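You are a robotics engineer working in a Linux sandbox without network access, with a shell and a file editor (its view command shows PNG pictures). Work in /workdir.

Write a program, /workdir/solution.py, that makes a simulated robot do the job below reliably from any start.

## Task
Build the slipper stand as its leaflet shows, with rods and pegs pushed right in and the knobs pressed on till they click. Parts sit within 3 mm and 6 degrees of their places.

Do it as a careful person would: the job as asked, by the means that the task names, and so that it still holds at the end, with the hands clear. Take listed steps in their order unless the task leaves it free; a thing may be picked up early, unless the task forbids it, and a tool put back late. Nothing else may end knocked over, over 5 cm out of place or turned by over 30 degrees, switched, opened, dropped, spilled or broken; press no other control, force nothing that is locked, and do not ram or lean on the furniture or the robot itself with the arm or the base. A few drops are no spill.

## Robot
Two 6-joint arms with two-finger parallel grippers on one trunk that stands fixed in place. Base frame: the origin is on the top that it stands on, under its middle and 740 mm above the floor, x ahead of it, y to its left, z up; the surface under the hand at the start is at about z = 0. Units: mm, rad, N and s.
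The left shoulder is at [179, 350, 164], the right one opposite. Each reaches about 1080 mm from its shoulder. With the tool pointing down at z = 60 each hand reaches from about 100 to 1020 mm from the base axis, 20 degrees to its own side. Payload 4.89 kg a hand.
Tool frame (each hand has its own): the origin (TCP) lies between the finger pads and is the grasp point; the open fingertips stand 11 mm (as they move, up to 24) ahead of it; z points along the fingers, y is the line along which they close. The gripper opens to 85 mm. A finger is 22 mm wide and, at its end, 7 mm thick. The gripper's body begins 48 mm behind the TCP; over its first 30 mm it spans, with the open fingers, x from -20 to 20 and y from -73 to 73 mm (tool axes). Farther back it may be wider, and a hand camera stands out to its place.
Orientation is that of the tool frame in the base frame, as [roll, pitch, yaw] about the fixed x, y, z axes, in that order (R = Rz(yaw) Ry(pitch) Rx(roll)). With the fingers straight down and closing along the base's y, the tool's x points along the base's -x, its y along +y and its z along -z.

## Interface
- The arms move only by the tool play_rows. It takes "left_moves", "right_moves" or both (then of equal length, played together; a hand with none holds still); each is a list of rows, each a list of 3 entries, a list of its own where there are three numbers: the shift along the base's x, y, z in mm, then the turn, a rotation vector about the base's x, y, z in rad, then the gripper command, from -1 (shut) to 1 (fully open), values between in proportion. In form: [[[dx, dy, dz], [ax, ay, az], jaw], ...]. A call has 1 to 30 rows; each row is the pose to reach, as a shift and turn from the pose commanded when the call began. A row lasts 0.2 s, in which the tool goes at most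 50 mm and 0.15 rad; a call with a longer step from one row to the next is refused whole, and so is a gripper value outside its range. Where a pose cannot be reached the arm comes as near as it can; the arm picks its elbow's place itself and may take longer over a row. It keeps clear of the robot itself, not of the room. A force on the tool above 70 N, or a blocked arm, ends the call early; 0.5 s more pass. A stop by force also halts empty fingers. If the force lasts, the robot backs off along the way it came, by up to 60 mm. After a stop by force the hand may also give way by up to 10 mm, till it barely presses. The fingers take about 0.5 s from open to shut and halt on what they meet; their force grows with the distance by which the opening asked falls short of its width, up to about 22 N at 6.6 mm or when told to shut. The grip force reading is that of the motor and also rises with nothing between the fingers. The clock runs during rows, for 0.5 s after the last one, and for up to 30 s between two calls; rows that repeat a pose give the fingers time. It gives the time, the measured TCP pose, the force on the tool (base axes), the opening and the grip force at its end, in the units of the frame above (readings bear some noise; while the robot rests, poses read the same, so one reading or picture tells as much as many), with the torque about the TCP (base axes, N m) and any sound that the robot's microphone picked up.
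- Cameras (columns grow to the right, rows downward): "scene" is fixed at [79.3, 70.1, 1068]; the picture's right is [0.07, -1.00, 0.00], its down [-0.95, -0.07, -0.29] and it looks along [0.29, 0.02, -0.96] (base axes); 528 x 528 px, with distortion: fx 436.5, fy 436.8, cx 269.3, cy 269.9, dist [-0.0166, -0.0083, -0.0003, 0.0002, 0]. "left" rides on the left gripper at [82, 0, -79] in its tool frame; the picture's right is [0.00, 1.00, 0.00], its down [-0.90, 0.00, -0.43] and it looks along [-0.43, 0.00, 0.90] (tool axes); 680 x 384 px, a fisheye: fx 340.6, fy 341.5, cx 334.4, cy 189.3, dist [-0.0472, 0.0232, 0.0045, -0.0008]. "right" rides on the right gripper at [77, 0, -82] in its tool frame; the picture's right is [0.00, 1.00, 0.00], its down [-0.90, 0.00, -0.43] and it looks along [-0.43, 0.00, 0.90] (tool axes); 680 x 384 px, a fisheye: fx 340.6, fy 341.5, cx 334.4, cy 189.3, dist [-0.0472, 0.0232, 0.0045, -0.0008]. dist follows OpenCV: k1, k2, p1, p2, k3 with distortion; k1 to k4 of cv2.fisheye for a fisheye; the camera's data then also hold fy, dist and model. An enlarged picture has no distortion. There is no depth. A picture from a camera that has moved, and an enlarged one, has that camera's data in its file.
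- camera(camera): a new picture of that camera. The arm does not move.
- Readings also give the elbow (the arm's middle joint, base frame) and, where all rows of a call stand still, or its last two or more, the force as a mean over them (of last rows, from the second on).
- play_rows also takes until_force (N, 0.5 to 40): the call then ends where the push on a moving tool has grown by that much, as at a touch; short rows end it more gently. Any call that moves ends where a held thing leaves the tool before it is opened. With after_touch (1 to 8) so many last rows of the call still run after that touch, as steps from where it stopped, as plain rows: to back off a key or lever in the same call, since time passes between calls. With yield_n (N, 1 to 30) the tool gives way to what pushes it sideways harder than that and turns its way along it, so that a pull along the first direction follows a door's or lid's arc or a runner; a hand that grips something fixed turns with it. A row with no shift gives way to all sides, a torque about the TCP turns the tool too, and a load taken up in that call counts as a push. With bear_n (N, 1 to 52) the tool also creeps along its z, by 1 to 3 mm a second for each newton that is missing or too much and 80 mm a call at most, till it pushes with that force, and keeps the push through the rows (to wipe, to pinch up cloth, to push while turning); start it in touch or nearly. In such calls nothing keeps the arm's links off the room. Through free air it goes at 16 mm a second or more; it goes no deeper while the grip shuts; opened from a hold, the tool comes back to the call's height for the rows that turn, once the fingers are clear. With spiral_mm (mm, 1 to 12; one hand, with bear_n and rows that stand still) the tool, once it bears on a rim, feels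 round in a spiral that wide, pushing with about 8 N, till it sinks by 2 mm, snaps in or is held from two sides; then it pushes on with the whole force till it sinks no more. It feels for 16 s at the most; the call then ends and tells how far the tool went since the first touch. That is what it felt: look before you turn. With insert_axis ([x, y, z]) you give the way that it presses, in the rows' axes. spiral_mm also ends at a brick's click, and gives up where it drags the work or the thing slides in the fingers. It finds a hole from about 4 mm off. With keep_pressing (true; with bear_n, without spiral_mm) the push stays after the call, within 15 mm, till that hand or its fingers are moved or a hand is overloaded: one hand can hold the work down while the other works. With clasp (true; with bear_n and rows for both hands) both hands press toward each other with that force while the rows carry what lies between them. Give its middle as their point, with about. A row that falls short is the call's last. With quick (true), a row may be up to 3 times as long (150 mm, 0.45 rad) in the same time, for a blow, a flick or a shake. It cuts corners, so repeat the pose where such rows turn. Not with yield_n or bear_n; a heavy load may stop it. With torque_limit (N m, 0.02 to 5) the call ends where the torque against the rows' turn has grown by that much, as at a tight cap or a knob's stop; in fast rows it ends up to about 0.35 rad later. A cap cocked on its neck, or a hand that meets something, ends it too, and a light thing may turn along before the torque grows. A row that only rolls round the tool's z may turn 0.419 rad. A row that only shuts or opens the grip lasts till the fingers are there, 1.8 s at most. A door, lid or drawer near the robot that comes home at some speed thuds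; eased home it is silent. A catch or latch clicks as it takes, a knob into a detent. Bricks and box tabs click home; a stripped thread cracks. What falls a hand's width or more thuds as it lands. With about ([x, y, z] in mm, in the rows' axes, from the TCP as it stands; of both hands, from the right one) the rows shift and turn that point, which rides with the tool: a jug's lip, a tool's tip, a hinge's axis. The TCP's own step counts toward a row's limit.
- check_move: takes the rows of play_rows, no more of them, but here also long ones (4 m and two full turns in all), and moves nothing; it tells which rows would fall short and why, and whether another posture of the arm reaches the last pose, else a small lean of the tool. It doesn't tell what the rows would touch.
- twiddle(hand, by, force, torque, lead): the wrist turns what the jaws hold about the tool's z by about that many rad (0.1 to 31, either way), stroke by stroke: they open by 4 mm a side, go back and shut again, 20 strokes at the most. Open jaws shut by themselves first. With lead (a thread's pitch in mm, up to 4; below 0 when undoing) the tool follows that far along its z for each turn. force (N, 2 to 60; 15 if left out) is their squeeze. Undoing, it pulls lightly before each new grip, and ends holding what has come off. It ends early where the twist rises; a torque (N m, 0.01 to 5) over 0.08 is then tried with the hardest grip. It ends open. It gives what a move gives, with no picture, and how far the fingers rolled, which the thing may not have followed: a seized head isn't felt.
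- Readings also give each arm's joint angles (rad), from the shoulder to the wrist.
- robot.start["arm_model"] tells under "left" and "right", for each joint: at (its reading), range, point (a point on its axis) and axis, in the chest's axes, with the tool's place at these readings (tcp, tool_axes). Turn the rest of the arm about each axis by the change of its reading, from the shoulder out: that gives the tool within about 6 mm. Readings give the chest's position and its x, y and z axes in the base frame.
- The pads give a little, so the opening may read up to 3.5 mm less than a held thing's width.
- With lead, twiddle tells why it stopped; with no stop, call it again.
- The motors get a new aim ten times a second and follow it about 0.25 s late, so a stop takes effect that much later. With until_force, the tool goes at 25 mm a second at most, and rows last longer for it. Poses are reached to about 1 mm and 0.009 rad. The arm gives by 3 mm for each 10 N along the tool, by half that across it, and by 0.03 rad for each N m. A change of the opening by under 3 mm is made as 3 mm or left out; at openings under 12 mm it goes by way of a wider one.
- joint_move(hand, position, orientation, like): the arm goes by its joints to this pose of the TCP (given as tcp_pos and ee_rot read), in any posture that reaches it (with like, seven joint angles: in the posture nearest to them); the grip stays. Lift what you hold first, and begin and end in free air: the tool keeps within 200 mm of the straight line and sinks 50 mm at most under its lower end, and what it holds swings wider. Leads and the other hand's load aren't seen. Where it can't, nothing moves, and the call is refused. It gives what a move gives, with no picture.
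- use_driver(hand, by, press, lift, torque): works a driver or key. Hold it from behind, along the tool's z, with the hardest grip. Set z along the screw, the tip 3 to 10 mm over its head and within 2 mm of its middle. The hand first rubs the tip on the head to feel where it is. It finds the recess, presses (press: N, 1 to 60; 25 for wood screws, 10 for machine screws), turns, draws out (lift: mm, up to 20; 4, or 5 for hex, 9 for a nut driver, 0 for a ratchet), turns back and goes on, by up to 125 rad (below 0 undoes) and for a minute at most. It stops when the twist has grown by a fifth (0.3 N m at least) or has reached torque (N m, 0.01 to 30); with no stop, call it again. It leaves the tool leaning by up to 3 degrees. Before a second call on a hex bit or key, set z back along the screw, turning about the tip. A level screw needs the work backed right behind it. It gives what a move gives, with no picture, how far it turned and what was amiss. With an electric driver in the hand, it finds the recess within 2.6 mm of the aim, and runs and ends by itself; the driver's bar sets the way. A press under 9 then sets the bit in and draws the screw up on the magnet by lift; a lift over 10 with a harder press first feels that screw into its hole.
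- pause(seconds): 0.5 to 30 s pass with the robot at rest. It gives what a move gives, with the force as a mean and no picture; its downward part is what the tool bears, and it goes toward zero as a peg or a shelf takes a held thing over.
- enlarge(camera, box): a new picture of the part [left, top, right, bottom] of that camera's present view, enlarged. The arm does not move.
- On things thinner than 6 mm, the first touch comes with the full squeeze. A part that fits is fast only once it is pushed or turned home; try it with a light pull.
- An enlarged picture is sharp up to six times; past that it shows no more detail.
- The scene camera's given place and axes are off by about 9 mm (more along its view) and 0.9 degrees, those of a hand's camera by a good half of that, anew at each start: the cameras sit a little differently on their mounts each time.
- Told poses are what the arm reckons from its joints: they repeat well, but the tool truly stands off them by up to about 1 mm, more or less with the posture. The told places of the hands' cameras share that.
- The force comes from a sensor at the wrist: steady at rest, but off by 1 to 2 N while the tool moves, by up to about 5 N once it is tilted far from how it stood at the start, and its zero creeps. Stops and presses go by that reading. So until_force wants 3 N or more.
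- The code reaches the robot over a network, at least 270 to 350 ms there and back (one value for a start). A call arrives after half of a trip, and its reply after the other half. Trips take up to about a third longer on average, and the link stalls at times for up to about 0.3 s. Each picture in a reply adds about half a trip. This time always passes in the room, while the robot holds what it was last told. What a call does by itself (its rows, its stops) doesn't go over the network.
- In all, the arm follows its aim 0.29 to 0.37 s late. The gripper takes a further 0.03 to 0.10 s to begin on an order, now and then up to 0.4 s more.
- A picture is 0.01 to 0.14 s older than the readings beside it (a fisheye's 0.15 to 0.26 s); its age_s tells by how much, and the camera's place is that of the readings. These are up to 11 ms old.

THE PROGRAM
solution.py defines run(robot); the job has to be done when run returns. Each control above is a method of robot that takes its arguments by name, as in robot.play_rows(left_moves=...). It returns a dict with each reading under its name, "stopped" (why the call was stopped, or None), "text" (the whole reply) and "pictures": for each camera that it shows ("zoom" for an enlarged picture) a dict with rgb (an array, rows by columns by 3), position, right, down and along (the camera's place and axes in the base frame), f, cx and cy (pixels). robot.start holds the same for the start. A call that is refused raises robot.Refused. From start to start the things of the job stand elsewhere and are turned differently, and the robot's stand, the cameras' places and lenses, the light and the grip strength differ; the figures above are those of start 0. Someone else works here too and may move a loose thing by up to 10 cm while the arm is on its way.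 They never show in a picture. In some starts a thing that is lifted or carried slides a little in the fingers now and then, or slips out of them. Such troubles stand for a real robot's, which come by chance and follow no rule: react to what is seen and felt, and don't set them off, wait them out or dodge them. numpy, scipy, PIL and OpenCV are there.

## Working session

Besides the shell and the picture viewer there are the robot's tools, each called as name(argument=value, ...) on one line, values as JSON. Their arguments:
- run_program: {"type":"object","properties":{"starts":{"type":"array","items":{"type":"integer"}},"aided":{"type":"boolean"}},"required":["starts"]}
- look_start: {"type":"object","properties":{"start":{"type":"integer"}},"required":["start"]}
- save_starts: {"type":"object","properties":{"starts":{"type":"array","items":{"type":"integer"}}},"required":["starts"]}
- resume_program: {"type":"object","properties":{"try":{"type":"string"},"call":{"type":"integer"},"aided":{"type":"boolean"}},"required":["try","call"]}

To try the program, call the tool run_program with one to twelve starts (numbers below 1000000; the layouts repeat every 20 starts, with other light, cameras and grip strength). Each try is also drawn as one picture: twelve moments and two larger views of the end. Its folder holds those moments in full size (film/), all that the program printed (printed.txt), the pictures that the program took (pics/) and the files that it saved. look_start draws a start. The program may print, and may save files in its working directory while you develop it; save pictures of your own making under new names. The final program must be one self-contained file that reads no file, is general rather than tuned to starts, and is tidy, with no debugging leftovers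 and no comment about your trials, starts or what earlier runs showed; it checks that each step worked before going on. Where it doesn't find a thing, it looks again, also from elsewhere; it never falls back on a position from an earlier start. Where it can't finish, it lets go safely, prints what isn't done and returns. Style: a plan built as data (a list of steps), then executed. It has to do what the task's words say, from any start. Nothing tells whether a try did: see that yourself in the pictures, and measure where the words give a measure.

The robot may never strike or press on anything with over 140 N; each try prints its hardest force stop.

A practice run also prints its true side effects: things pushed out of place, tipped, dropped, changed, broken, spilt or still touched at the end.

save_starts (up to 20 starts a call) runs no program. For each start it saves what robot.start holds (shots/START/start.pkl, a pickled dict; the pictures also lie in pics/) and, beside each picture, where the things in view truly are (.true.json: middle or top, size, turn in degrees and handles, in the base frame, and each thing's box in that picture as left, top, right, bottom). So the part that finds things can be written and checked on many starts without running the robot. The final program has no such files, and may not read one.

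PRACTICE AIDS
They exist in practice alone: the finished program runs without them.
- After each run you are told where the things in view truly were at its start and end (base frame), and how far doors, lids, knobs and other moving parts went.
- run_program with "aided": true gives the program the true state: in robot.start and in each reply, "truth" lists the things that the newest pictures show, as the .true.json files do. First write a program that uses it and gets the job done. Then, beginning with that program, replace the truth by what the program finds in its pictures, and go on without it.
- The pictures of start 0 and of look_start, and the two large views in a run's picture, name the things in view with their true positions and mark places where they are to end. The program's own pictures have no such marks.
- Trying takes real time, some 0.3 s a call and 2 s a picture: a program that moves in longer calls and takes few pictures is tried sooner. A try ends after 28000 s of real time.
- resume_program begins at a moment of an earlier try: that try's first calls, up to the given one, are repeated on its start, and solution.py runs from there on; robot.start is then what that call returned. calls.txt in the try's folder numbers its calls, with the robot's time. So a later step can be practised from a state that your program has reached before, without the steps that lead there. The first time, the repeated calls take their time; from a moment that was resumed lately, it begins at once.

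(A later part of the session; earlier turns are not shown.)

```bash
cd /workdir && cat src/f_job.py | sed -n 470,930p
```

```text
        pose = frame(*pose[:2, 3], place[2, 3], heading(place))
        pose = self.locate(hand, kind, pose, pose[:3, 3] + 300 * UP)
        if pose is None:
            raise Trouble(f"the {kind.name} is not where it was put")
        return pose

    def fetch(self, hand, kind):
        """Find a part and take it as it is to be held for mounting."""
        pose, holds = self.find(hand, kind, self.places(hand)), [HOLDS[kind.name]]
        if pose is None:
            raise Trouble(f"no {kind.name} is to be seen")
        awkward = kind.shape is KNOB or (kind.round and len(self.failed_grips) > 1 and pose[2, 3] < kind.rest - 4)
        choice = None if awkward else self.grip_for(hand, kind, pose, holds)
        if choice is None and kind.round:
            pose = self.relay(hand, kind, pose)
            if kind.shape is KNOB:
                pose = level(pose) @ frame(yaw=180 * self.bore_shows(hand, level(pose)))
            choice = self.grip_for(hand, kind, pose, holds)
        self.take(hand, kind, pose, choice)

    def sight_load(self, hand, kind, also=np.zeros((0, 3))):
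        """Look at the part in the hand and bring its place there up to date."""
        view = self.snap(hand, np.vstack([box_of(kind.shape, hand.pose @ hand.load), also]))
        pose, share = follow(kind.shape, hand.pose @ hand.load, [view], (3, 0.5, 3, 0.3, 3, 0.5))
        if share < 0.5:
            guesses = [hand.pose @ frame(pitch=turn) @ hand.load for turn in range(-18, 19, 6)]
            pose, share = best_fit(kind.shape, guesses, [view], (5, 0.5, 5, 0.3, 3, 0.5))
        if share < 0.4 or not hand.holds:
            raise Trouble(f"the {kind.name} is not in the hand as it was")
        hand.load = inv(hand.pose) @ pose
        log("load", pp(hand.load), round(share, 2))
        view.blockers.append((kind.shape, pose))
        return view

    # ------------------------------------------------------------ lining a part up

    def gap(self, hand, step):
        """How far the held part's tip still has to go."""
        return (apply(step.seat, step.tip) - apply(inv(self.site) @ hand.pose @ hand.load, step.tip)) @ step.way

    def before(self, hand, step, distance):
        """The tool's frame that has the held part lined up this far before its seat."""
        return hand.placing(self.site @ shifted(step.seat, -distance * np.array(step.way)), KINDS[step.kind].round)

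    def witness(self, hand, step, gate):
        """The other hand's camera measures the rod against the hole that it enters next, from two sides."""
        other, views = self.other(hand), []
        hole = apply(step.seat, step.tip) - gate * np.array(step.way)
        board = self.stand @ frame(np.copysign(BOARD_X, hole[0]), 0, BASE_TOP)
        for lean in (27, -27):
            goal = self.stand @ frame(*hole, roll=lean + 0.1 * hole[1]) @ vantage((10, 0, 0), 200, 180, 10, 3)
            self.travel(other, goal, 240 if norm(goal[:2, 3] - other.goal[:2, 3]) < 130 else 300)
            view = self.snap(other, apply(self.stand, square(hole + (35, 0, 0), 75)))
            view.blockers = view.blockers[:1] + [(ROD, hand.pose @ hand.load)]
            seen, share = follow(BOARD, board, [view], (2, 2, 1, 1, 1.5, 0.5))
            if share < 0.5:
                raise Moved("the side board is not where it was")
            there = apply(self.stand, hole)
            log("board off", apply(inv(self.stand) @ seen @ inv(board), there) - hole, round(share, 2))
            view.pose = shifted(view.pose, there - apply(seen @ inv(board), there))
            view.blockers[1:] = [(BOARD, self.stand @ frame(x, 0, BASE_TOP)) for x in (-BOARD_X, BOARD_X)]
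            views.append(view)
        spread = (1.5, 1.5, 2.5, 0.03, 1.2, 0.5)
        pose, share = fit(ROD, hand.pose @ hand.load, views, spread)
        if share < 0.55:
            guesses = [hand.pose @ frame(pitch=droop) @ hand.load for droop in range(-9, 10, 3)]
            pose, share = best_fit(ROD, guesses, views, spread)
        if share < 0.5:
            raise Trouble("the rod is not to be seen")
        log("witness", apply(inv(self.stand) @ pose, step.tip), "own", apply(inv(self.stand) @ hand.pose @ hand.load, step.tip), round(share, 2))
        hand.load = inv(hand.pose) @ pose

    def look(self, hand, step, gate):
        """Measure the held part and, where it shows, what the part goes into."""
        kind = KINDS[step.kind]
        if step.kind == "rod":
            self.sight_load(hand, kind)
            self.witness(hand, step, gate)
        elif step.kind == "knob":
            rod = self.stand @ frame(0, *step.seat[1:3, 3])
            view = self.sight_load(hand, kind, box_of(ROD_STUB, rod))
            view.blockers = []
            seen, share = fit(ROD_STUB, rod, [view], (0.3, 0.8, 0.1, 0.03, 0.03, 0.03))
            log("stub", (inv(rod) @ seen)[:3, 3], share)
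            if share > 0.7 and norm((seen - rod)[:3, 3]) < 3:
                self.site = shifted(self.stand, (seen - rod)[:3, 3])
        elif step.kind == "sign":
            rail = self.site @ frame(z=RAIL_Z)
            view = self.sight_load(hand, kind, box_of(RAIL, rail))
            rail, share = follow(RAIL, rail, [view], (2, 1, 0.3, 0.1, 0.1, 0.5))
            if share < 0.5:
                raise Moved("the cross rail is not where it was")
            self.site = frame(*rail[:2, 3], 0, heading(rail))
        elif step.kind in ("cross rail", "peg"):
            self.sight_load(hand, kind)
        else:
            self.sight_stand(hand, 2, self.sight_load(hand, kind, box_of(BASE, self.stand)))

    def line_up(self, hand, step, gate, aside):
        """Bring the part's tip, truly aligned, to just before an opening."""
        tip, way = np.array(step.tip), self.stand[:3, :3] @ step.way
        self.look(hand, step, gate)
        for _ in range(3):
            hand.turn_to(self.before(hand, step, gate + 9), apply(hand.load, tip), way)
            self.look(hand, step, gate)
            if norm(untwist(inv(self.before(hand, step, gate)) @ hand.pose)[3:]) < 0.03:
                break
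        for distance in (5.5, 2):
            if hand.home_in(shifted(self.before(hand, step, gate + distance), aside), apply(hand.load, tip)):
                break
        log("lined", pp(inv(self.site) @ hand.pose @ hand.load), apply(inv(self.site) @ hand.pose @ hand.load, tip))

    def swing(self, hand, step, gate):
        """Swing a rod about the hole that it is in, till its tip points at the other one."""
        way = self.stand[:3, :3] @ step.way
        for _ in range(3):
            self.witness(hand, step, gate)
            rod, gap = hand.pose @ hand.load, self.gap(hand, step)
            miss = apply(self.stand @ step.seat, step.tip) - gap * way - apply(rod, step.tip)
            log("miss", miss)
            if norm(miss) < 1.3:
                break
            arm = step.gates[0] - 6 - gap
            pivot = np.array(step.tip) + (arm, 0, 0)
            about = frame(*apply(rod, pivot))
            hand.turn_to(about @ twist(np.r_[0, 0, 0, np.cross(way, miss) / arm]) @ inv(about) @ hand.goal,
                         apply(hand.load, pivot), way)

    def advance(self, hand, step, gap):
        """Push the part on until it is this far from its seat, giving way to what presses on it from the side."""
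        way = self.stand[:3, :3] @ step.way
        for _ in range(4):
            hand.feel(way * (self.gap(hand, step) - (gap or -3)), 5, 6)
            log("part", pp(inv(self.site) @ hand.pose @ hand.load), round(self.gap(hand, step), 1))
            if self.gap(hand, step) < gap + 2.5:
                return True
            if step.way[2]:
                break
            hand.rest()
            aside = np.cross(way, np.cross(hand.force - hand.idle, way))
            log("aside", aside)
            if norm(aside) < 1.5:
                break
            hand.move(shifted(hand.goal, unit(aside)))
        return False

    def withdraw(self, hand, step, gap):
        hand.feel(self.stand[:3, :3] @ step.way * min(0, self.gap(hand, step) - gap), 15, 6)

    def enter(self, hand, step, end):
        """Put the part's tip through its first opening. What stops on the rim feels round, or is lined up anew."""
        gate = step.gates[0]
        least_known = self.stand[:3, 0] if step.way[2] else UP
        for aside in (0, 1.5, -1.5):
            self.line_up(hand, step, gate, aside * least_known)
            if self.advance(hand, step, end):
                return
            if step.kind != "rod":
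                hand.play([hand.goal] * 5, bear_n=10, spiral_mm=3, insert_axis=(self.stand[:3, :3] @ step.way).tolist())
                log("spiral", pp(inv(self.site) @ hand.pose @ hand.load), round(self.gap(hand, step), 1))
                if self.gap(hand, step) < end + 2.5:
                    return
            self.withdraw(hand, step, gate + 12)
            hand.settle()
        raise Trouble(f"the {step.kind} does not go in")

    def cross(self, hand, step):
        """Push a rod on, across the stand and into the far board."""
        gate, other = step.gates[1], self.other(hand)
        other.move(shifted(other.goal, self.stand[:3, :3] @ step.way * (step.gates[0] - gate)))
        if not self.advance(hand, step, gate + 10):
            raise Trouble("the rod is stuck")
        for _ in range(3):
            self.swing(hand, step, gate)
            if self.advance(hand, step, step.short):
                return
            self.withdraw(hand, step, gate + 10)
        raise Trouble("the rod does not go into the far board")

    # ------------------------------------------------------------ pressing

    def prop(self, hand, point, way, run, force=4):
        """Bring the side of the shut fingers to a point of the stand, along `way`."""
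        way = np.array(way, float)
        goal = self.stand @ tool(*point - 11 * way + UP * (fingertip(0) - 7), 180 * (way[0] < 0))
        start = shifted(goal, -run * self.stand[:3, :3] @ way)
        hand.opening = 0
        self.travel(hand, shifted(start, 25 * UP), 200)
        if hand.feel(-25 * UP, 5, 5):
            raise Trouble("something is in the fingers' way")
        hand.feel(goal[:3, 3] - hand.goal[:3, 3], force, 3)
        hand.aim_known = False
        log("prop", pp(inv(self.stand) @ hand.pose))

    def leave(self, hand, way):
        back = shifted(hand.goal, -10 * self.stand[:3, :3] @ way)
        hand.move(back, shifted(back, 70 * UP))

    def play_both(self, goals):
        reply = self.robot.play_rows(**{f"{hand.side}_moves": hand.rows([T] * 3) for hand, T in goals.items()})
        for hand, T in goals.items():
            hand.read(reply)
            hand.aim = hand.told if reply["stopped"] else hand.to_told(T)

    def squeeze(self, end, force):
        """The right hand holds its fingers at `end` while the left closes in, until a snap or that force."""
        way = self.stand[:3, 0]
        idle = (self.right.force - self.left.force) @ way / 2
        for _ in range(14):
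            back = np.clip(end + 11 - apply(inv(self.stand), self.right.pose[:3, 3])[0], -2, 2)
            self.play_both({self.left: shifted(self.left.goal, 1.2 * way),
                            self.right: shifted(self.right.goal, back * way)})
            push = (self.right.force - self.left.force) @ way / 2 - min(idle, 0)
            log("sq", round(back, 1), round(push, 1), round(apply(inv(self.stand), self.left.pose[:3, 3])[0], 1), self.left.snapped)
            if self.left.snapped or push > force:
                break
        self.play_both({hand: hand.pose for hand in self.hands.values()})
        return push

    # ------------------------------------------------------------ checking

    def inspect(self, hand, steps, limit=2.5):
        """Look at the stand. Returns those of the steps whose part is not in its seat, with how far it is off."""
        self.park(self.other(hand))
        hand.opening = FULL_OPEN
        amiss = dict.fromkeys(steps, np.inf)
        for aside in (0, 35 * hand.sign, -20 * hand.sign):
            self.travel(hand, vantage(apply(self.stand, (0, 0, 70)), 330, heading(self.stand) + 90 - aside, -8), 260)
            view = self.snap(hand, apply(self.stand, list(itertools.product((-125, 125), (-80, 80), (0, 170)))))
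            self.sight_stand(hand, 3, view)
            amiss = {step: min(off, self.offset(view, step, self.cast[hand.side])) for step, off in amiss.items()}
            amiss = {step: off for step, off in amiss.items() if off >= limit}
            if not amiss:
                break
        return amiss

    def offset(self, view, step, cast):
        """How far a part is from its seat."""
        seat, kind = self.stand @ step.seat, KINDS[step.kind]
        every = view.blockers
        view.blockers = [(shape, T) for shape, T in every if not np.allclose(T, seat, atol=8)]
        spread = (0.5, 0.5, 1, 0.3, 2, 0.3) if kind.shape is BOARD else (3, 1, 1, 0.3, 0.5, 0.5)
        pose, share = follow(kind.shape, seat, [view], spread)
        there = share > 0.38 and coloured(kind, view, pose, cast)
        view.blockers = every
        middle = kind.shape.corners.mean(0)
        log("is", step.title, pp(inv(seat) @ pose), round(share, 2), there)
        return norm(apply(pose, middle) - apply(seat, middle)) if there else np.inf

    # ------------------------------------------------------------ the steps

    def bring(self, step):
        """Have the step's part in the hand, before its first opening."""
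        hand = self.hands[step.side]
        if hand.load is None:
            self.park(self.other(hand))
            self.fetch(hand, KINDS[step.kind])
        self.site = self.stand
        self.travel(hand, self.before(hand, step, step.gates[0] + 30), 230)
        hand.rest()
        hand.idle = hand.force
        return hand

    def release(self, hand, step):
        hand.load, self.left_at = None, []
        hand.set_opening(HOLDS[step.kind].opening)
        hand.move(shifted(hand.goal, 60 * UP))
        if step not in self.mounted:
            self.mounted.append(step)

    def confirm(self, hand, step, limit=6.0):
        """Check the step's part. If it has come to lie beside its seat, it is to be fetched from there."""
        off = self.inspect(hand, [step], limit).get(step)
        if off is None:
            return
        if step.way[2] or off > 20:
            stray = self.find(hand, KINDS[step.kind], [self.stand[:2, 3]])
            if stray is not None and abs(apply(inv(self.bay), stray[:3, 3])[0]) < 180 and (
                    norm((stray - self.stand @ step.seat)[:3, 3]) > 3):
                self.mounted.remove(step)
                self.left_at = [stray[:2, 3]]
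        raise Trouble(f"the {step.kind} is not in its seat")

    def lower(self, step):
        """A part that goes in from above."""
        if step not in self.mounted:
            hand = self.bring(step)
            self.enter(hand, step, 0)
            self.release(hand, step)
        self.confirm(self.hands[step.side], step)

    def push_in(self, hand, step, force):
        """Push a rod or a peg the rest of the way with the shut fingers."""
        end = KINDS[step.kind].shape.corners[:, 0].max() + 1.5
        self.prop(hand, apply(step.seat, (end, 0, 0)), step.way, 28, force)
        self.leave(hand, step.way)

    def thread(self, step):
        """A rod, held by its head, goes through both boards while the other hand's camera watches."""
        hand = self.hands[step.side]
        if step not in self.mounted:
            self.bring(step)
            self.enter(hand, step, step.gates[0] - 20)
            self.cross(hand, step)
            self.release(hand, step)
            self.park(self.other(hand))
        self.push_in(hand, step, 4)
        self.confirm(hand, step)

    def lock(self, step):
        """A peg goes in while the other hand backs the frame, at the rail's far end or at the peg that is there."""
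        hand, back = self.hands[step.side], np.negative(step.way)
        pegged = any(s.kind == "peg" and s is not step for s in self.mounted)
        end, z = (PEG_END, PEG_Z) if pegged else (100, RAIL_Z + 10)
        if step not in self.mounted:
            self.bring(step)
        self.prop(self.other(hand), np.array([end * step.way[0], 0, z]), back, 16)
        if step not in self.mounted:
            self.enter(hand, step, step.short)
            self.release(hand, step)
        self.push_in(hand, step, 10)
        self.leave(self.other(hand), back)
        self.confirm(hand, step)

    def press_on(self, step):
        """A knob: the right hand backs the rod's head while the left presses the knob on till it snaps."""
        head = np.array([ROD_END, step.seat[1, 3], ROD_Z])
        if step not in self.mounted:
            hand = self.bring(step)
            hand.snapped = False
            self.prop(self.right, head, LEFT, 14)
            self.enter(hand, step, 4)
            self.squeeze(ROD_END, 22)
            self.release(hand, step)
        elif not self.left.snapped:
            self.prop(self.right, head, LEFT, 14)
        if not self.left.snapped:
            self.prop(self.left, apply(step.seat, (-14.5, 0, 0)), RIGHT, 14)
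            self.squeeze(ROD_END, 40)
            self.leave(self.left, RIGHT)
        self.leave(self.right, LEFT)
        if not self.left.snapped:
            raise Trouble("the knob did not snap on")
        self.confirm(self.left, step, 8)

    def straighten(self, step):
        """Stand the side boards upright by pinching each tenon where it belongs."""
        hand, boards = self.hands[step.side], [s for s in self.mounted if s.kind == "side board"]
        self.inspect(hand, [])
        for board in boards:
            grip = self.stand @ board.seat @ tool(0, 0, 124 + fingertip(12), 90)
            hand.opening = 44
            self.travel(hand, shifted(grip, 35 * UP), 230)
            if hand.feel(-35 * UP, 5, 5):
                raise Trouble("something is in the fingers' way")
            hand.set_opening(0)
            hand.set_opening(30)
            hand.move(shifted(hand.goal, 45 * UP))
        if self.inspect(hand, boards, 1.8):
            raise Trouble("a side board leans")

    def push_pegs(self, step):
        """Both hands push the pegs right in, which also stands the frame upright."""
        self.left.snapped = False
        for hand, way in ((self.right, LEFT), (self.left, RIGHT)):
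            self.prop(hand, np.array([-way[0] * PEG_END, 0, PEG_Z]), way, 12)
        push = self.squeeze(PEG_END, 7)
        self.leave(self.left, RIGHT)
        self.leave(self.right, LEFT)
        if push < 5 or self.inspect(self.right, [s for s in self.mounted if s.kind == "peg"]):
            raise Trouble("a peg is not right in")

    def review(self, step):
        """Measure every part. A frame that leans is stood up again."""
        if self.inspect(self.right, self.mounted, 2.0):
            self.push_pegs(step)
            amiss = self.inspect(self.right, self.mounted, 3.0)
            if amiss:
                raise Trouble("not in its seat: " + ", ".join(s.title for s in amiss))
        self.park(self.right)

    # ------------------------------------------------------------ when a step fails

    def clear(self, step):
        """Get both hands clear of the work. A part that is still held stays in the hand."""
        for hand in self.hands.values():
            hand.rest()
            if hand.load is not None and not hand.holds:
                hand.load = None
                self.left_at = [hand.pose[:2, 3]]
        hand = self.hands[step.side]
        if hand.load is not None and norm((hand.pose @ hand.load - self.stand @ step.seat)[:3, 3]) < step.gates[0] + 25:
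            self.withdraw(hand, step, step.gates[0] + 30)
        for hand in self.hands.values():
            if hand.pose[2, 3] < 180:
                if hand.load is None:
                    hand.set_opening(min(FULL_OPEN, hand.width + 8))
                hand.feel(-50 * hand.goal[:3, 2], 15, 6)
                hand.feel(UP * (230 - hand.pose[2, 3]), 15, 6)

    def recover(self, step, trouble, keep):
        """After a failure: hands clear, a held part kept for another try or else put back, the stand found again."""
        self.clear(step)
        for hand in self.hands.values():
            if hand.load is None:
                self.park(hand)
        hand = self.hands[step.side]
        if hand.load is not None and not (keep and hand.hold is HOLDS[step.kind]):
            self.put_down(hand, hand.taken_at)
        if step is not PLAN[0] and (isinstance(trouble, Moved) or not keep):
            watcher = hand if hand.load is None else self.other(hand)
            self.find_stand(watcher)
            self.park(watcher)

    def let_go(self):
        """Lower what is still held until it rests, open the fingers and rise."""
        for hand in self.hands.values():
            if hand.load is not None:
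                hand.feel(-hand.pose[2, 3] * UP, 4, 4)
                hand.set_opening(min(FULL_OPEN, hand.width + 15))
                hand.feel(80 * UP, 15, 6)

    def perform(self, step):
        """Do a step, in a few attempts if need be. Returns whether it was done."""
        for keep in (True, False) * 3:
            log("=== step", PLAN.index(step), step.title)
            try:
                step.action(self, step)
                return True
            except (Trouble, self.robot.Refused) as trouble:
                print(f"{step.title}: {trouble}")
                log("TROUBLE", trouble)
                try:
                    self.recover(step, trouble, keep)
                except (Trouble, self.robot.Refused) as further:
                    print(f"{step.title}: {further}")
                    log("TROUBLE in recovery", further)
        return False


PLAN = [
    Step("base, label to the front", Job.place_base),
    Step("heel plate", Job.lower, "heel plate", "left", frame(z=RECESS_FLOOR), gates=(6,)),
    Step("right side board", Job.lower, "side board", "left", frame(BOARD_X, 0, BASE_TOP), DOWN, (16,), 0, (0, 0, -16)),
    Step("left side board", Job.lower, "side board", "left", frame(-BOARD_X, 0, BASE_TOP), DOWN, (16,), 0, (0, 0, -16)),
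    Step("back rod", Job.thread, "rod", "right", frame(2, ROD_Y, ROD_Z), LEFT, (188, 26), 10, (-103, 0, 0)),
    Step("front rod", Job.thread, "rod", "right", frame(2, -ROD_Y, ROD_Z), LEFT, (188, 26), 10, (-103, 0, 0)),
    Step("back knob", Job.press_on, "knob", "left", frame(-99.5, ROD_Y, KNOB_Z), RIGHT, (16,), 0, (12.5, 0, 0)),
    Step("front knob", Job.press_on, "knob", "left", frame(-99.5, -ROD_Y, KNOB_Z), RIGHT, (16,), 0, (12.5, 0, 0)),
    Step("side boards upright", Job.straighten),
    Step("cross rail", Job.lower, "cross rail", "right", frame(z=RAIL_Z), gates=(33,)),
    Step("right peg", Job.lock, "peg", "right", frame(90, 0, PEG_Z), LEFT, (27,), 16.5, (-30, 0, 0)),
    Step("left peg", Job.lock, "peg", "left", frame(-90, 0, PEG_Z, 180), RIGHT, (27,), 16.5, (-30, 0, 0)),
    Step("pegs right in", Job.push_pegs),
    Step("sign", Job.lower, "sign", "right", frame(z=RAIL_Z + 5), gates=(9,)),
    Step("last check", Job.review),
]
```

```bash
cd /workdir && cat src/d_parts.py; cat src/g_run.py; grep -h -A14 "=== step 13" runs/055_start20[0-3]/printed.txt | head -5; for d in runs/055*; do echo $d; awk '/=== step 13 /{f=1} /STATE 13 /{f=0} f' $d/printed.txt | grep -E '^(lined|part|spiral)' | cut -c1-80; done
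```

```text
# ---------------------------------------------------------------- the kit
# The stand's frame lies under the middle of the base, x to the right and y to the back as seen
# from the label. Rods and pegs point along their -x; a knob's bore opens toward its +x.

BASE_TOP, RECESS_FLOOR, BOARD_X = 24.0, 18.0, 81.0
ROD_Y, ROD_Z, ROD_END, KNOB_Z = 54.0, 116.0, 105.0, 115.4
RAIL_Z, PEG_Z, PEG_END = 134.0, 152.8, 120.0
TRAY_FLOOR = 5.0

BASE = (Shape(10).block(105, 75, 0, BASE_TOP, foot=False).rim(0, 66, 61, BASE_TOP)
        .rim(-BOARD_X, 6.55, 40.55, BASE_TOP).rim(BOARD_X, 6.55, 40.55, BASE_TOP))
PLATE = Shape(8).rim(0, 65, 60, 6).solid((-65, -60, 0), (65, 60, 6)).solid((-52, -5, 6), (52, 5, 30))
BOARD = Shape(8).block(6, 70, 0, 110).block(6, 13, 110, 138, False, False).block(6, 40, -16, 0, top=False)
for face in (-6, 6):
    BOARD.ring(face, -ROD_Y, 92, 5.75).ring(face, ROD_Y, 92, 5.75).ring(face, 0, 128.8, 4.75)
ROD = Shape(6).tube(-99.5, 85, 5).tube(85, 101.5, 9.5).ring(85, 0, 0, 9.5).ring(-103, 0, 0, 2.5).ring(103, 0, 0, 8)
PEG = Shape(4).tube(-27, 10, 4).tube(10, 28.5, 7.5).ring(10, 0, 0, 7.5).ring(-30, 0, 0, 2).ring(30, 0, 0, 6)
KNOB = (Shape(3).tube(-9.5, 12.5, 11).tube(-12.5, -9.5, 8.6, outlined=False)
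        .ring(12.5, 0, 0, 11).ring(-9.5, 0, 0, 11).ring(-12.5, 0, 0, 8))
ROD_STUB = Shape(1).tube(-97.5, -91, 5)
RAIL = (Shape(7).block(100, 22, 0, 14, foot=False).rim(0, 45.8, 2.6, 14)
        .rim(-BOARD_X, 6.6, 13.6, 14).rim(BOARD_X, 6.6, 13.6, 14))
SIGN = Shape(5).block(45, 2, 0, 32)
SIGN_IN_TRAY = [(x, 88, 38) for x in range(-105, -14, 10)]    # its top edge, as it stands in the right tray's holder


def ramp(x, zero, one):
    return ((x - zero) / (one - zero)).clip(0, 1)


def tint(rgb, cast=(0.0, 0.0)):
    """Red over green and green over blue as logarithms, less the camera's cast, and lightness."""
    c = np.log(np.asarray(rgb, np.float32) + 8)
    return c[..., 0] - c[..., 1] - cast[0], c[..., 1] - c[..., 2] - cast[1], c.mean(-1)


def red(a, b, light):
    return ramp(a - b, 0.0, 0.12) * ramp(a, 0.1, 0.2)


def bright_red(a, b, light):
    return ramp(a - b, 0.25, 0.55)


def brass(a, b, light):
    return ramp(b, 0.55, 0.8) * ramp(b - a, 0.25, 0.45)


def wood(a, b, light):
    return ramp(a, 0.04, 0.12) * ramp(b - a, 0.02, 0.12) * ramp(b, 0.9, 0.7)


def green(a, b, light):
    return ramp(a, -0.02, -0.08)


def black(a, b, light):
    return ramp(a, -0.08, -0.03) * ramp(np.maximum(a, b), 0.3, 0.2) * ramp(light, 0.1, -0.15)


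def white(a, b, light):
    return ramp(a, -0.08, -0.03) * ramp(np.maximum(a, b), 0.36, 0.26) * ramp(light, -0.1, 0.25)


@dataclass(frozen=True)
class Kind:
    """A kind of thing as it lies ready."""
    name: str
    shape: Shape
    colour: Callable
    rest: float             # height of its frame
    level: float            # height at which its outline is seen from above
    outline: tuple          # rectangles (x from, x to, half width) that it fills
    holes: tuple = ()       # rectangles within them
    period: float = 180.0   # turn after which it looks the same
    round: bool = False
    lying: float = None     # height of its frame over a flat top on which it has come to lie


KINDS = {k.name: k for k in (
    Kind("tray", Shape(), green, 0, 12, ((-146, 146, 123.5),)),
    Kind("base", BASE, red, 0, 24, ((-105, 105, 75),), ((-66, 66, 61), (-87.5, -74.5, 40.5), (74.5, 87.5, 40.5))),
    Kind("heel plate", PLATE, black, 5, 11, ((-65, 65, 60),), lying=0),
    Kind("side board", BOARD, wood, 22, 132, ((-6, 6, 70),)),
    Kind("rod", ROD, brass, 22.3, 22.3, ((-103, 85, 5), (85, 103, 9.5)), period=360, round=True, lying=7.4),
    Kind("knob", KNOB, black, 22.3, 22.3, ((-12.5, 12.5, 11),), round=True, lying=11),
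    Kind("cross rail", RAIL, red, 13, 26, ((-100, 100, 22),), ((-87.5, -74.5, 13.6), (74.5, 87.5, 13.6)), lying=0),
    Kind("peg", PEG, bright_red, 22.3, 22.3, ((-30, 10, 4), (10, 30, 7.5)), period=360, round=True, lying=7),
    Kind("sign", SIGN, white, 6, 38, ((-45, 45, 2),)))}


def spot(kind, view, centre, radius, cast):
    """Where things of this kind lie within `radius` of a point: (score, pose), the best first."""
    size = max(max(abs(v) for v in r) for r in kind.outline)
    scale = 2.0 if size > 80 and not kind.round else 1.5
    n = int((radius + 1.3 * size) / scale)
    x, y = np.meshgrid(*[np.arange(-n, n + 1) * scale] * 2)
    ground = np.dstack([x + centre[0], y + centre[1], 0 * x + kind.level])
    uv = view.project(ground)
    blur = 0.4 * norm(uv[n, n + 1] - uv[n, n]) + 0.3
    rgb = view.sample(cv2.GaussianBlur(view.rgb.astype(np.float32), (0, 0), blur), uv)
    inside = ((uv > 0) & (uv < np.array(view.rgb.shape[1::-1]) - 1)).all(2)
    a, b, light = tint(rgb, cast)
    colour = kind.colour(a, b, light - np.median(tint(view.rgb[::8, ::8])[2])) * inside
    layers = np.dstack([light, 1.5 * a, 1.5 * b, colour]).astype(np.float32)
    best, best_yaw = np.zeros(x.shape, np.float32), np.zeros(x.shape)

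    def mean_over(image, x0, x1, y0, y1):
        """At each pixel, the mean over a rectangle that lies so from it."""
        box = cv2.blur(image, (max(1, round((x1 - x0) / scale)), max(1, round((y1 - y0) / scale))))
        return np.roll(box, (-round((y0 + y1) / 2 / scale), -round((x0 + x1) / 2 / scale)), (0, 1))

    for yaw in np.arange(0, kind.period, np.clip(np.degrees(1.6 * scale / size), 1.5, 8)):
        turn = cv2.getRotationMatrix2D((n, n), yaw, 1.0)
        turned = cv2.warpAffine(layers, turn, x.shape)
        dx, dy = (norm(cv2.Sobel(turned[..., :3], -1, *d, scale=0.25), axis=2) for d in ((1, 0), (0, 1)))
        across_x, across_y = ((p - q).clip(0) for p, q in ((dx, dy), (dy, dx)))
        across_x = cv2.dilate(across_x / (across_x + 0.06), np.ones((1, 3), np.uint8))
        across_y = cv2.dilate(across_y / (across_y + 0.06), np.ones((3, 1), np.uint8))
        sides = []
        for x0, x1, half in kind.outline + kind.holes:
            sides += [((x1 - x0) ** 0.5, mean_over(across_y, x0, x1, s, s)) for s in (-half, half)]
            sides += [((2 * half) ** 0.5, mean_over(across_x, s, s, -half, half)) for s in (x0, x1)]
        edges = sum(w * m for w, m in sides) / sum(w for w, _ in sides)
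        colour = np.ascontiguousarray(turned[..., 3])
        filled = sum(mean_over(colour, x0, x1, -half, half) for x0, x1, half in kind.outline) / len(kind.outline)
        if kind.colour is not wood:
            x0, x1, half = kind.outline[0][0] - 8, kind.outline[-1][1] + 8, kind.outline[-1][2] + 8
            filled *= 1 - 0.8 * (sum(mean_over(colour, x0, x1, s, s) for s in (-half, half))
                                 + sum(mean_over(colour, s, s, -half, half) for s in (x0, x1))) / 4
        score = cv2.warpAffine(edges * np.sqrt(filled.clip(0)), turn, x.shape, flags=cv2.WARP_INVERSE_MAP)
        best_yaw[score > best] = yaw
        best = np.maximum(best, score)
    best[np.hypot(x, y) > radius] = 0
    found = []
    for _ in range(4):
        i = np.unravel_index(best.argmax(), best.shape)
        found.append((float(best[i]), frame(*ground[i][:2], kind.rest, best_yaw[i])))
        local = apply(inv(found[-1][1]), ground)
        for x0, x1, half in kind.outline:
            best[(abs(local[..., 0] - (x0 + x1) / 2) < max(x1 - x0, 35)) & (abs(local[..., 1]) < half + 20)] = 0
    return found


def coloured(kind, view, pose, cast):
    """Whether a thing at this pose shows its own colour, as far as it is in view."""
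    x0, x1, half = kind.outline[-1]
    points = apply(pose, [(x, y, kind.level - kind.rest)
                          for x in np.linspace(x0, x1, 11)[2:-2] for y in (-half / 2, 0, half / 2)])
    points = points[view.shows(points)]
    if not len(points):
        return False
    a, b, light = tint(view.sample(view.rgb, view.project(points[None])), cast)
    return kind.colour(a, b, light - np.median(tint(view.rgb[::8, ::8])[2])).mean() > 0.2


def colour_cast(view):
    """How far this camera's colours are off, judged by the table's wood."""
    a, b, _ = tint(view.rgb[::4, ::4])
    table = (a > 0.1) & (b > a) & (b < 0.65)
    return (np.median(a[table]) - 0.25, np.median(b[table]) - 0.36) if table.any() else (0.0, 0.0)




def run(robot):
    job = Job(robot)
    for number, step in enumerate(PLAN):
        if not job.perform(step):
            job.let_go()
            print("Not done: " + "; ".join(left.title for left in PLAN[number:]))
            return
    print("The slipper stand is built.")
=== step 13 sign
   #526 r n9  [432.4, -197.8, 422.9] F [0.9, 0.2, -0.5] M [-0.03, 0.13, -0.02] w 85.3 
found sign [(0.82, '(458.5 -145.5 6.0|y85.6 p0.0 r0.0)'), (0.66, '(497.5 -61.5 6.0|y88.6 p0.0 r0.0)'), (0.61, '(536.5 -100.5 6.0|y9.2 p0.0 r0.0)')]
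   #528 r n4  [454.3, -145.3, 269.9] F [0.7, -0.3, 0.1] M [0.05, 0.07, 0.0] w 85.3 
   #530 r n6  [516.1, -118.7, 260.8] F [0.8, -0.4, -0.6] M [0.06, 0.1, -0.04] w 85.3 
runs/055_start200
lined (-0.7 -0.1 150.2|y-0.2 p0.2 r0.1) [ -0.75  -0.09 150.16]
part (-0.4 0.1 138.8|y-0.2 p0.2 r0.1) -0.2
runs/055_start201
lined (0.2 0.6 150.5|y0.1 p-0.1 r0.3) [  0.2    0.64 150.54]
part (-0.1 0.1 138.9|y0.1 p-0.1 r0.3) -0.1
runs/055_start202
lined (-0.3 0.1 149.9|y-0.0 p0.2 r0.0) [ -0.25   0.12 149.89]
part (-0.5 0.1 139.2|y-0.1 p0.2 r0.1) 0.2
runs/055_start203
lined (-0.8 -0.0 150.3|y-0.0 p-0.1 r-0.1) [ -0.83  -0.05 150.35]
part (-0.5 -0.0 139.3|y-0.1 p-0.1 r-0.2) 0.3
runs/055_start204
lined (0.6 0.1 150.6|y0.0 p0.3 r0.2) [  0.63   0.09 150.63]
part (0.0 0.7 142.5|y0.0 p0.3 r0.2) 3.5
spiral (-1.7 0.1 142.2|y1.5 p0.3 r0.2) 3.2
lined (2.1 0.3 151.4|y-0.2 p-0.0 r-0.0) [  2.11   0.34 151.42]
part (2.2 0.3 150.7|y-0.2 p0.2 r-0.1) 11.7
spiral (0.5 2.9 146.8|y-0.6 p-2.0 r0.3) 7.8
lined (-1.3 -0.0 153.8|y0.0 p0.3 r0.0) [ -1.34  -0.03 153.8 ]
part (-1.5 0.1 153.8|y0.1 p0.2 r-0.1) 14.8
spiral (-2.9 -0.0 144.0|y1.2 p0.8 r-0.4) 5.0
lined (-0.0 0.2 150.1|y-0.2 p-0.3 r-0.0) [ -0.04   0.24 150.07]
part (-0.1 0.7 145.4|y-0.2 p-0.3 r-0.0) 6.4
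spiral (-2.7 0.6 144.3|y-0.5 p-0.3 r-0.2) 5.3
lined (1.4 0.2 149.7|y0.0 p0.5 r-0.1) [  1.44   0.23 149.7 ]
part (1.1 0.7 143.9|y0.0 p0.5 r-0.1) 4.9
spiral (1.1 2.4 143.9|y0.1 p0.5 r-0.4) 4.9
lined (-1.1 0.5 155.2|y0.1 p0.1 r0.1) [ -1.13   0.49 155.24]
part (-1.0 0.5 154.9|y0.1 p-0.0 r0.1) 15.9
spiral (-2.5 2.3 151.4|y-0.2 p0.7 r-0.6) 12.4
lined (0.9 0.4 149.9|y0.0 p0.3 r-0.0) [  0.88   0.41 149.85]
part (0.5 1.0 141.5|y0.0 p0.4 r-0.0) 2.5
runs/055_start205
lined (-0.2 0.5 150.4|y-0.4 p1.2 r0.1) [ -0.19   0.48 150.41]
part (-0.3 0.9 139.6|y-0.4 p1.1 r0.1) 0.6
runs/055_start206
lined (-0.3 0.5 150.6|y-0.2 p0.7 r0.2) [ -0.26   0.52 150.56]
part (-0.4 0.3 142.6|y-0.2 p0.7 r0.2) 3.6
spiral (-2.1 1.2 141.7|y0.5 p0.8 r-0.4) 2.7
lined (1.8 0.1 150.5|y0.2 p-0.1 r0.0) [  1.82   0.12 150.5 ]
part (0.7 0.2 142.4|y0.1 p-0.0 r-0.0) 3.4
spiral (-1.2 -0.8 141.8|y-0.8 p0.3 r0.1) 2.8
lined (-1.5 0.3 150.1|y0.2 p0.2 r0.3) [ -1.51   0.27 150.12]
part (-1.7 0.2 141.9|y0.2 p0.2 r0.3) 2.9
spiral (0.3 1.1 141.3|y0.7 p0.4 r0.2) 2.3
runs/055_start207
lined (-0.4 -0.1 150.4|y0.1 p0.3 r-0.1) [ -0.4   -0.13 150.44]
part (-0.4 -0.1 139.8|y0.1 p0.3 r0.0) 0.8
runs/055_start208
lined (0.2 0.4 149.9|y0.0 p0.3 r0.2) [  0.18   0.42 149.94]
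part (-0.0 0.5 138.4|y0.0 p0.3 r0.2) -0.6
runs/055_start209
lined (0.2 0.1 150.2|y-0.0 p-0.0 r0.1) [  0.18   0.1  150.17]
part (-0.1 -0.1 139.5|y-0.0 p-0.0 r0.1) 0.5
runs/055_start214
lined (-0.6 0.1 149.4|y-0.1 p0.0 r-0.1) [ -0.59   0.11 149.36]
part (-0.7 -0.1 146.9|y-0.1 p0.0 r-0.1) 7.9
spiral (-2.8 -1.2 139.1|y0.8 p0.1 r0.3) 0.1
runs/055_start217
lined (-0.3 0.1 149.8|y-0.1 p0.1 r-0.0) [ -0.29   0.08 149.81]
part (-0.5 0.1 138.3|y-0.1 p0.1 r-0.0) -0.7
```

```bash
cd /workdir && cat src/c_fit.py; for d in runs/05[0-5]*; do [ -f $d/printed.txt ] && { echo -n "$d: "; grep -B1 -hE '^grip' $d/printed.txt | grep -E 'SIGN|BOARD' | sed -E 's/.*(SIGN|BOARD)~? \([^ ]+ [^ ]+ ([^|]+)\|.*\) (.*)/\1 \2 (\3)/' | tr '\n' ' '; echo; }; done
```

```text
# ---------------------------------------------------------------- pictures and pose fitting


class View:
    """A picture with its camera's frame, and the things that stand in the way."""

    def __init__(self, picture):
        self.rgb = picture["rgb"]
        self.pose = np.eye(4)
        self.pose[:3, :3] = Rotation.from_matrix(
            np.column_stack([picture[k] for k in ("right", "down", "along")])).as_matrix()
        self.pose[:3, 3] = picture["position"]
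        self.f = np.array([picture["f"], picture.get("fy", picture["f"])])
        self.centre = np.array([picture["cx"], picture["cy"]])
        self.fisheye = picture["dist"] if picture.get("model") == "fisheye" else None
        self.blockers = []
        self.tones = cv2.GaussianBlur(self.rgb.astype(np.float32), (0, 0), 1.0) + 25

    @property
    def eye(self):
        return self.pose[:3, 3]

    def project(self, points):
        p = apply(inv(self.pose), points)
        if self.fisheye is None:
            return self.centre + self.f * p[..., :2] / p[..., 2:].clip(1e-3)
        angle = np.arctan2(norm(p[..., :2], axis=-1), p[..., 2]).clip(0, 1.4)
        angle = angle * (1 + sum(k * angle ** (2 * i + 2) for i, k in enumerate(self.fisheye)))
        return self.centre + self.f * unit(p[..., :2]) * angle[..., None]

    def shows(self, points, extra=()):
        uv = self.project(points)
        seen = ((uv > 4) & (uv < np.array(self.rgb.shape[1::-1]) - 5)).all(1)
        for shape, pose in self.blockers + list(extra):
            seen &= ~shape.hides(pose, points, self.eye)
        return seen

    def sample(self, image, uv):
        uv = uv.astype(np.float32)
        return cv2.remap(image, uv[..., 0], uv[..., 1], cv2.INTER_LINEAR, borderMode=cv2.BORDER_REPLICATE)


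def size_of(change):
    """The size of a change of colour, with hue counting for more than lightness."""
    grey = change.mean(-1, keepdims=True)
    return np.sqrt(grey[..., 0] ** 2 + 2 * ((change - grey) ** 2).sum(-1))


class Edges:
    """Contrast across a thing's expected edges in one view, and how a change of pose moves them."""
    PITCH = 0.1

    def __init__(self, view, shape, pose, reach):
        points, tangents = shape.outline(apply(inv(pose), view.eye))
        world, along = apply(pose, points), tangents @ pose[:3, :3].T
        rays = unit(world - view.eye)
        seen = view.shows(world, [(shape, pose)]) & (norm(np.cross(rays, along), axis=1) > 0.25)
        self.points, self.world, along, rays = points[seen], world[seen], along[seen], rays[seen]
        self.across = unit(np.cross(rays, along))
        self.by_pose = self.lever(pose)
        self.offsets = np.arange(-round(reach / self.PITCH), round(reach / self.PITCH) + 1) * self.PITCH
        self.contrast = self.slope = np.zeros((len(self.world), len(self.offsets)))
        if not len(self.world):
            return
        uv = view.project(self.world)
        du, dv = view.project(self.world + self.across) - uv, view.project(self.world + along) - uv
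        line = uv[:, None] + self.offsets[:, None] * du[:, None]
        pixel = unit(du)[:, None]
        spans = np.linspace(-0.2, 0.2, 5) * shape.step
        ahead, behind = (sum(view.sample(view.tones, line + s * dv[:, None] + side * pixel) for s in spans)
                         for side in (1, -1))
        self.contrast = size_of(np.log(ahead / behind))
        self.slope = size_of(ahead - behind)
        self.pixel = 1 / np.median(norm(du, axis=1))

    def lever(self, pose):
        """Movement across each edge per shift and turn in the axes of this frame."""
        normal = self.across @ pose[:3, :3]
        return np.c_[normal, np.cross(apply(inv(pose), self.world), normal)]

    def support(self, blur):
        """Evidence for an edge at each offset, from 0 to 1, spread out by `blur` mm."""
        floor = np.median(self.contrast, axis=1, keepdims=True)
        c = (self.contrast - floor).clip(0)
        size = 2 * round(blur / self.PITCH / 2) + 1
        c = cv2.dilate((c / (c + 0.05)).astype(np.float32), np.ones((1, size), np.uint8))
        return cv2.blur(c, (size, 1))

    def nearest(self, width):
        """Offset and weight of the most likely edge near each expected one."""
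        c, slope = self.contrast, self.slope
        peak = np.zeros(c.shape, bool)
        peak[:, 1:-1] = (slope[:, 1:-1] >= slope[:, :-2]) & (slope[:, 1:-1] > slope[:, 2:])
        k = (peak * c * np.exp(-0.5 * (self.offsets / width) ** 2)).argmax(1)
        rows = np.arange(len(c))
        strength = (c[rows, k] * peak[rows, k] - 0.015).clip(0)
        return self.offsets[k], strength / (strength + 0.03) / (1 + (self.offsets[k] / width * 2) ** 2) ** 2


def search(edges, spread, blur):
    """The change of pose, within about three times the spread, that most edges support."""
    support = np.vstack([e.support(blur) for e in edges])
    lever = np.vstack([e.by_pose for e in edges]) / Edges.PITCH
    rows, middle = np.arange(len(support)), support.shape[1] // 2
    random = np.random.default_rng(0)
    best = np.zeros((1, 6))
    for scale, count in ((1.3, 3000), (0.4, 1500), (0.15, 800), (0.06, 500)):
        tried = np.vstack([best, best[np.arange(count) % len(best)] + random.normal(size=(count, 6)) * spread * scale])
        k = (tried @ lever.T + middle + 0.5).astype(int).clip(0, 2 * middle)
        score = support[rows, k].mean(1) - 0.002 * ((tried / spread) ** 2).sum(1)
        best = tried[np.argsort(-score)[:25]]
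    return best[0]


def fit(shape, guess, views, spread, nearby=False):
    """Pose of a thing near a guess, and the share of its visible edges that the worst view shows there.

    The spread is the doubt in the guess: mm along and degrees about the thing's own axes."""
    spread = np.r_[spread[:3], np.radians(spread[3:])]
    reach = 2.5 * np.sqrt((spread[:3] ** 2).sum() + (norm(shape.corners, axis=1).max() * spread[3:].max()) ** 2)
    pose, share = guess, 0.0
    for stage in range(2 * nearby, 7):
        span = (reach, reach / 3, 1.0)[min(stage, 2)] + 2.0
        edges = [e for e in (Edges(v, shape, pose, span) for v in views) if len(e.world)]
        if sum(len(e.world) for e in edges) < 8:
            return guess, 0.0
        if stage < 2:
            pose = pose @ twist(search(edges, spread / (1, 3)[stage], span / 12))
            continue
        width = max(0.8 if stage < 4 else 0.5, 1.5 * edges[0].pixel)
        matches = [e.nearest(width) for e in edges]
        offset, weight = np.hstack(matches)
        lever = np.vstack([e.by_pose for e in edges])
        prior = (0.4 / spread) ** 2
        pose = pose @ twist(np.linalg.solve(lever.T * weight @ lever + np.diag(prior),
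                                            lever.T * weight @ offset - prior * untwist(inv(guess) @ pose)))
        share = min(float(np.mean(w > 0.1)) for _, w in matches)
    return pose, share


def best_fit(shape, guesses, views, spread):
    """As fit, from the best of several guesses."""
    return max((fit(shape, guess, views, spread) for guess in guesses), key=lambda found: found[1])


def follow(shape, pose, views, spread):
    """As fit, for a thing that has most likely stayed where it was."""
    stayed = fit(shape, pose, views, np.minimum(spread, 1.5), nearby=True)
    if stayed[1] > 0.85:
        return stayed
    moved = fit(shape, pose, views, spread)
    return moved if moved[1] > stayed[1] + 0.08 else stayed


runs/050_start0: 
runs/051_start1: BOARD 22.8 (0.74) BOARD 23.1 (0.75) 
runs/051_start114: BOARD 22.5 (0.73) BOARD 22.2 (0.76) 
runs/051_start117: BOARD 22.4 (0.77) BOARD 22.1 (0.77) 
runs/051_start12: BOARD 22.1 (0.80) BOARD 21.9 (0.77) 
runs/051_start14: BOARD 22.1 (0.79) BOARD 21.8 (0.79) 
runs/051_start18: BOARD 22.4 (0.80) BOARD 21.9 (0.78) 
runs/051_start5: BOARD 21.7 (0.79) BOARD 21.8 (0.83) 
runs/051_start9: BOARD 22.6 (0.74) BOARD 22.3 (0.75) SIGN 4.8 (0.69) 
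runs/052_start114: BOARD 22.4 (0.75) BOARD 21.8 (0.75) 
runs/052_start117: BOARD 21.9 (0.79) BOARD 22.3 (0.78) SIGN 4.8 (1.00) 
runs/052_start12: BOARD 22.1 (0.80) BOARD 22.2 (0.77) SIGN 5.4 (1.00) 
runs/052_start14: BOARD 22.1 (0.78) BOARD 21.6 (0.80) BOARD 21.6 (0.79) SIGN 6.2 (0.69) 
runs/052_start34: BOARD 22.5 (0.70) BOARD 22.2 (0.75) SIGN 7.1 (0.66) 
runs/052_start5: BOARD 22.4 (0.79) BOARD 22.0 (0.77) SIGN 6.3 (0.69) 
runs/053_start114: SIGN 6.6 (0.97) 
runs/054_start114: SIGN 7.0 (0.97) 
runs/055_start200: BOARD 22.5 (0.77) BOARD 22.7 (0.83) SIGN 4.9 (1.00) 
runs/055_start201: BOARD 22.1 (0.81) BOARD 21.6 (0.81) SIGN 5.8 (0.69) 
runs/055_start202: BOARD 22.1 (0.75) BOARD 21.9 (0.76) SIGN 6.4 (0.98) 
runs/055_start203: BOARD 21.9 (0.84) BOARD 21.9 (0.79) SIGN 5.6 (1.00) 
runs/055_start204: BOARD 22.4 (0.83) BOARD 21.6 (0.62) SIGN 8.7 (0.66) SIGN 5.8 (1.00) SIGN 7.7 (0.97) 
runs/055_start205: BOARD 21.9 (0.77) BOARD 22.1 (0.82) SIGN 8.0 (0.97) 
runs/055_start206: BOARD 22.4 (0.77) BOARD 22.2 (0.79) SIGN 5.7 (1.00) SIGN 5.9 (0.91) SIGN 5.9 (1.00) 
runs/055_start207: BOARD 22.5 (0.81) BOARD 21.9 (0.83) SIGN 6.2 (1.00) 
runs/055_start208: BOARD 22.2 (0.76) BOARD 22.4 (0.82) SIGN 5.4 (1.00) 
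runs/055_start209: BOARD 22.3 (0.77) BOARD 21.6 (0.82) SIGN 6.1 (1.00) 
runs/055_start214: BOARD 22.0 (0.79) BOARD 21.7 (0.81) SIGN 6.1 (1.00) 
runs/055_start217: BOARD 22.0 (0.78) BOARD 22.0 (0.77) SIGN 4.8 (0.84) 
```

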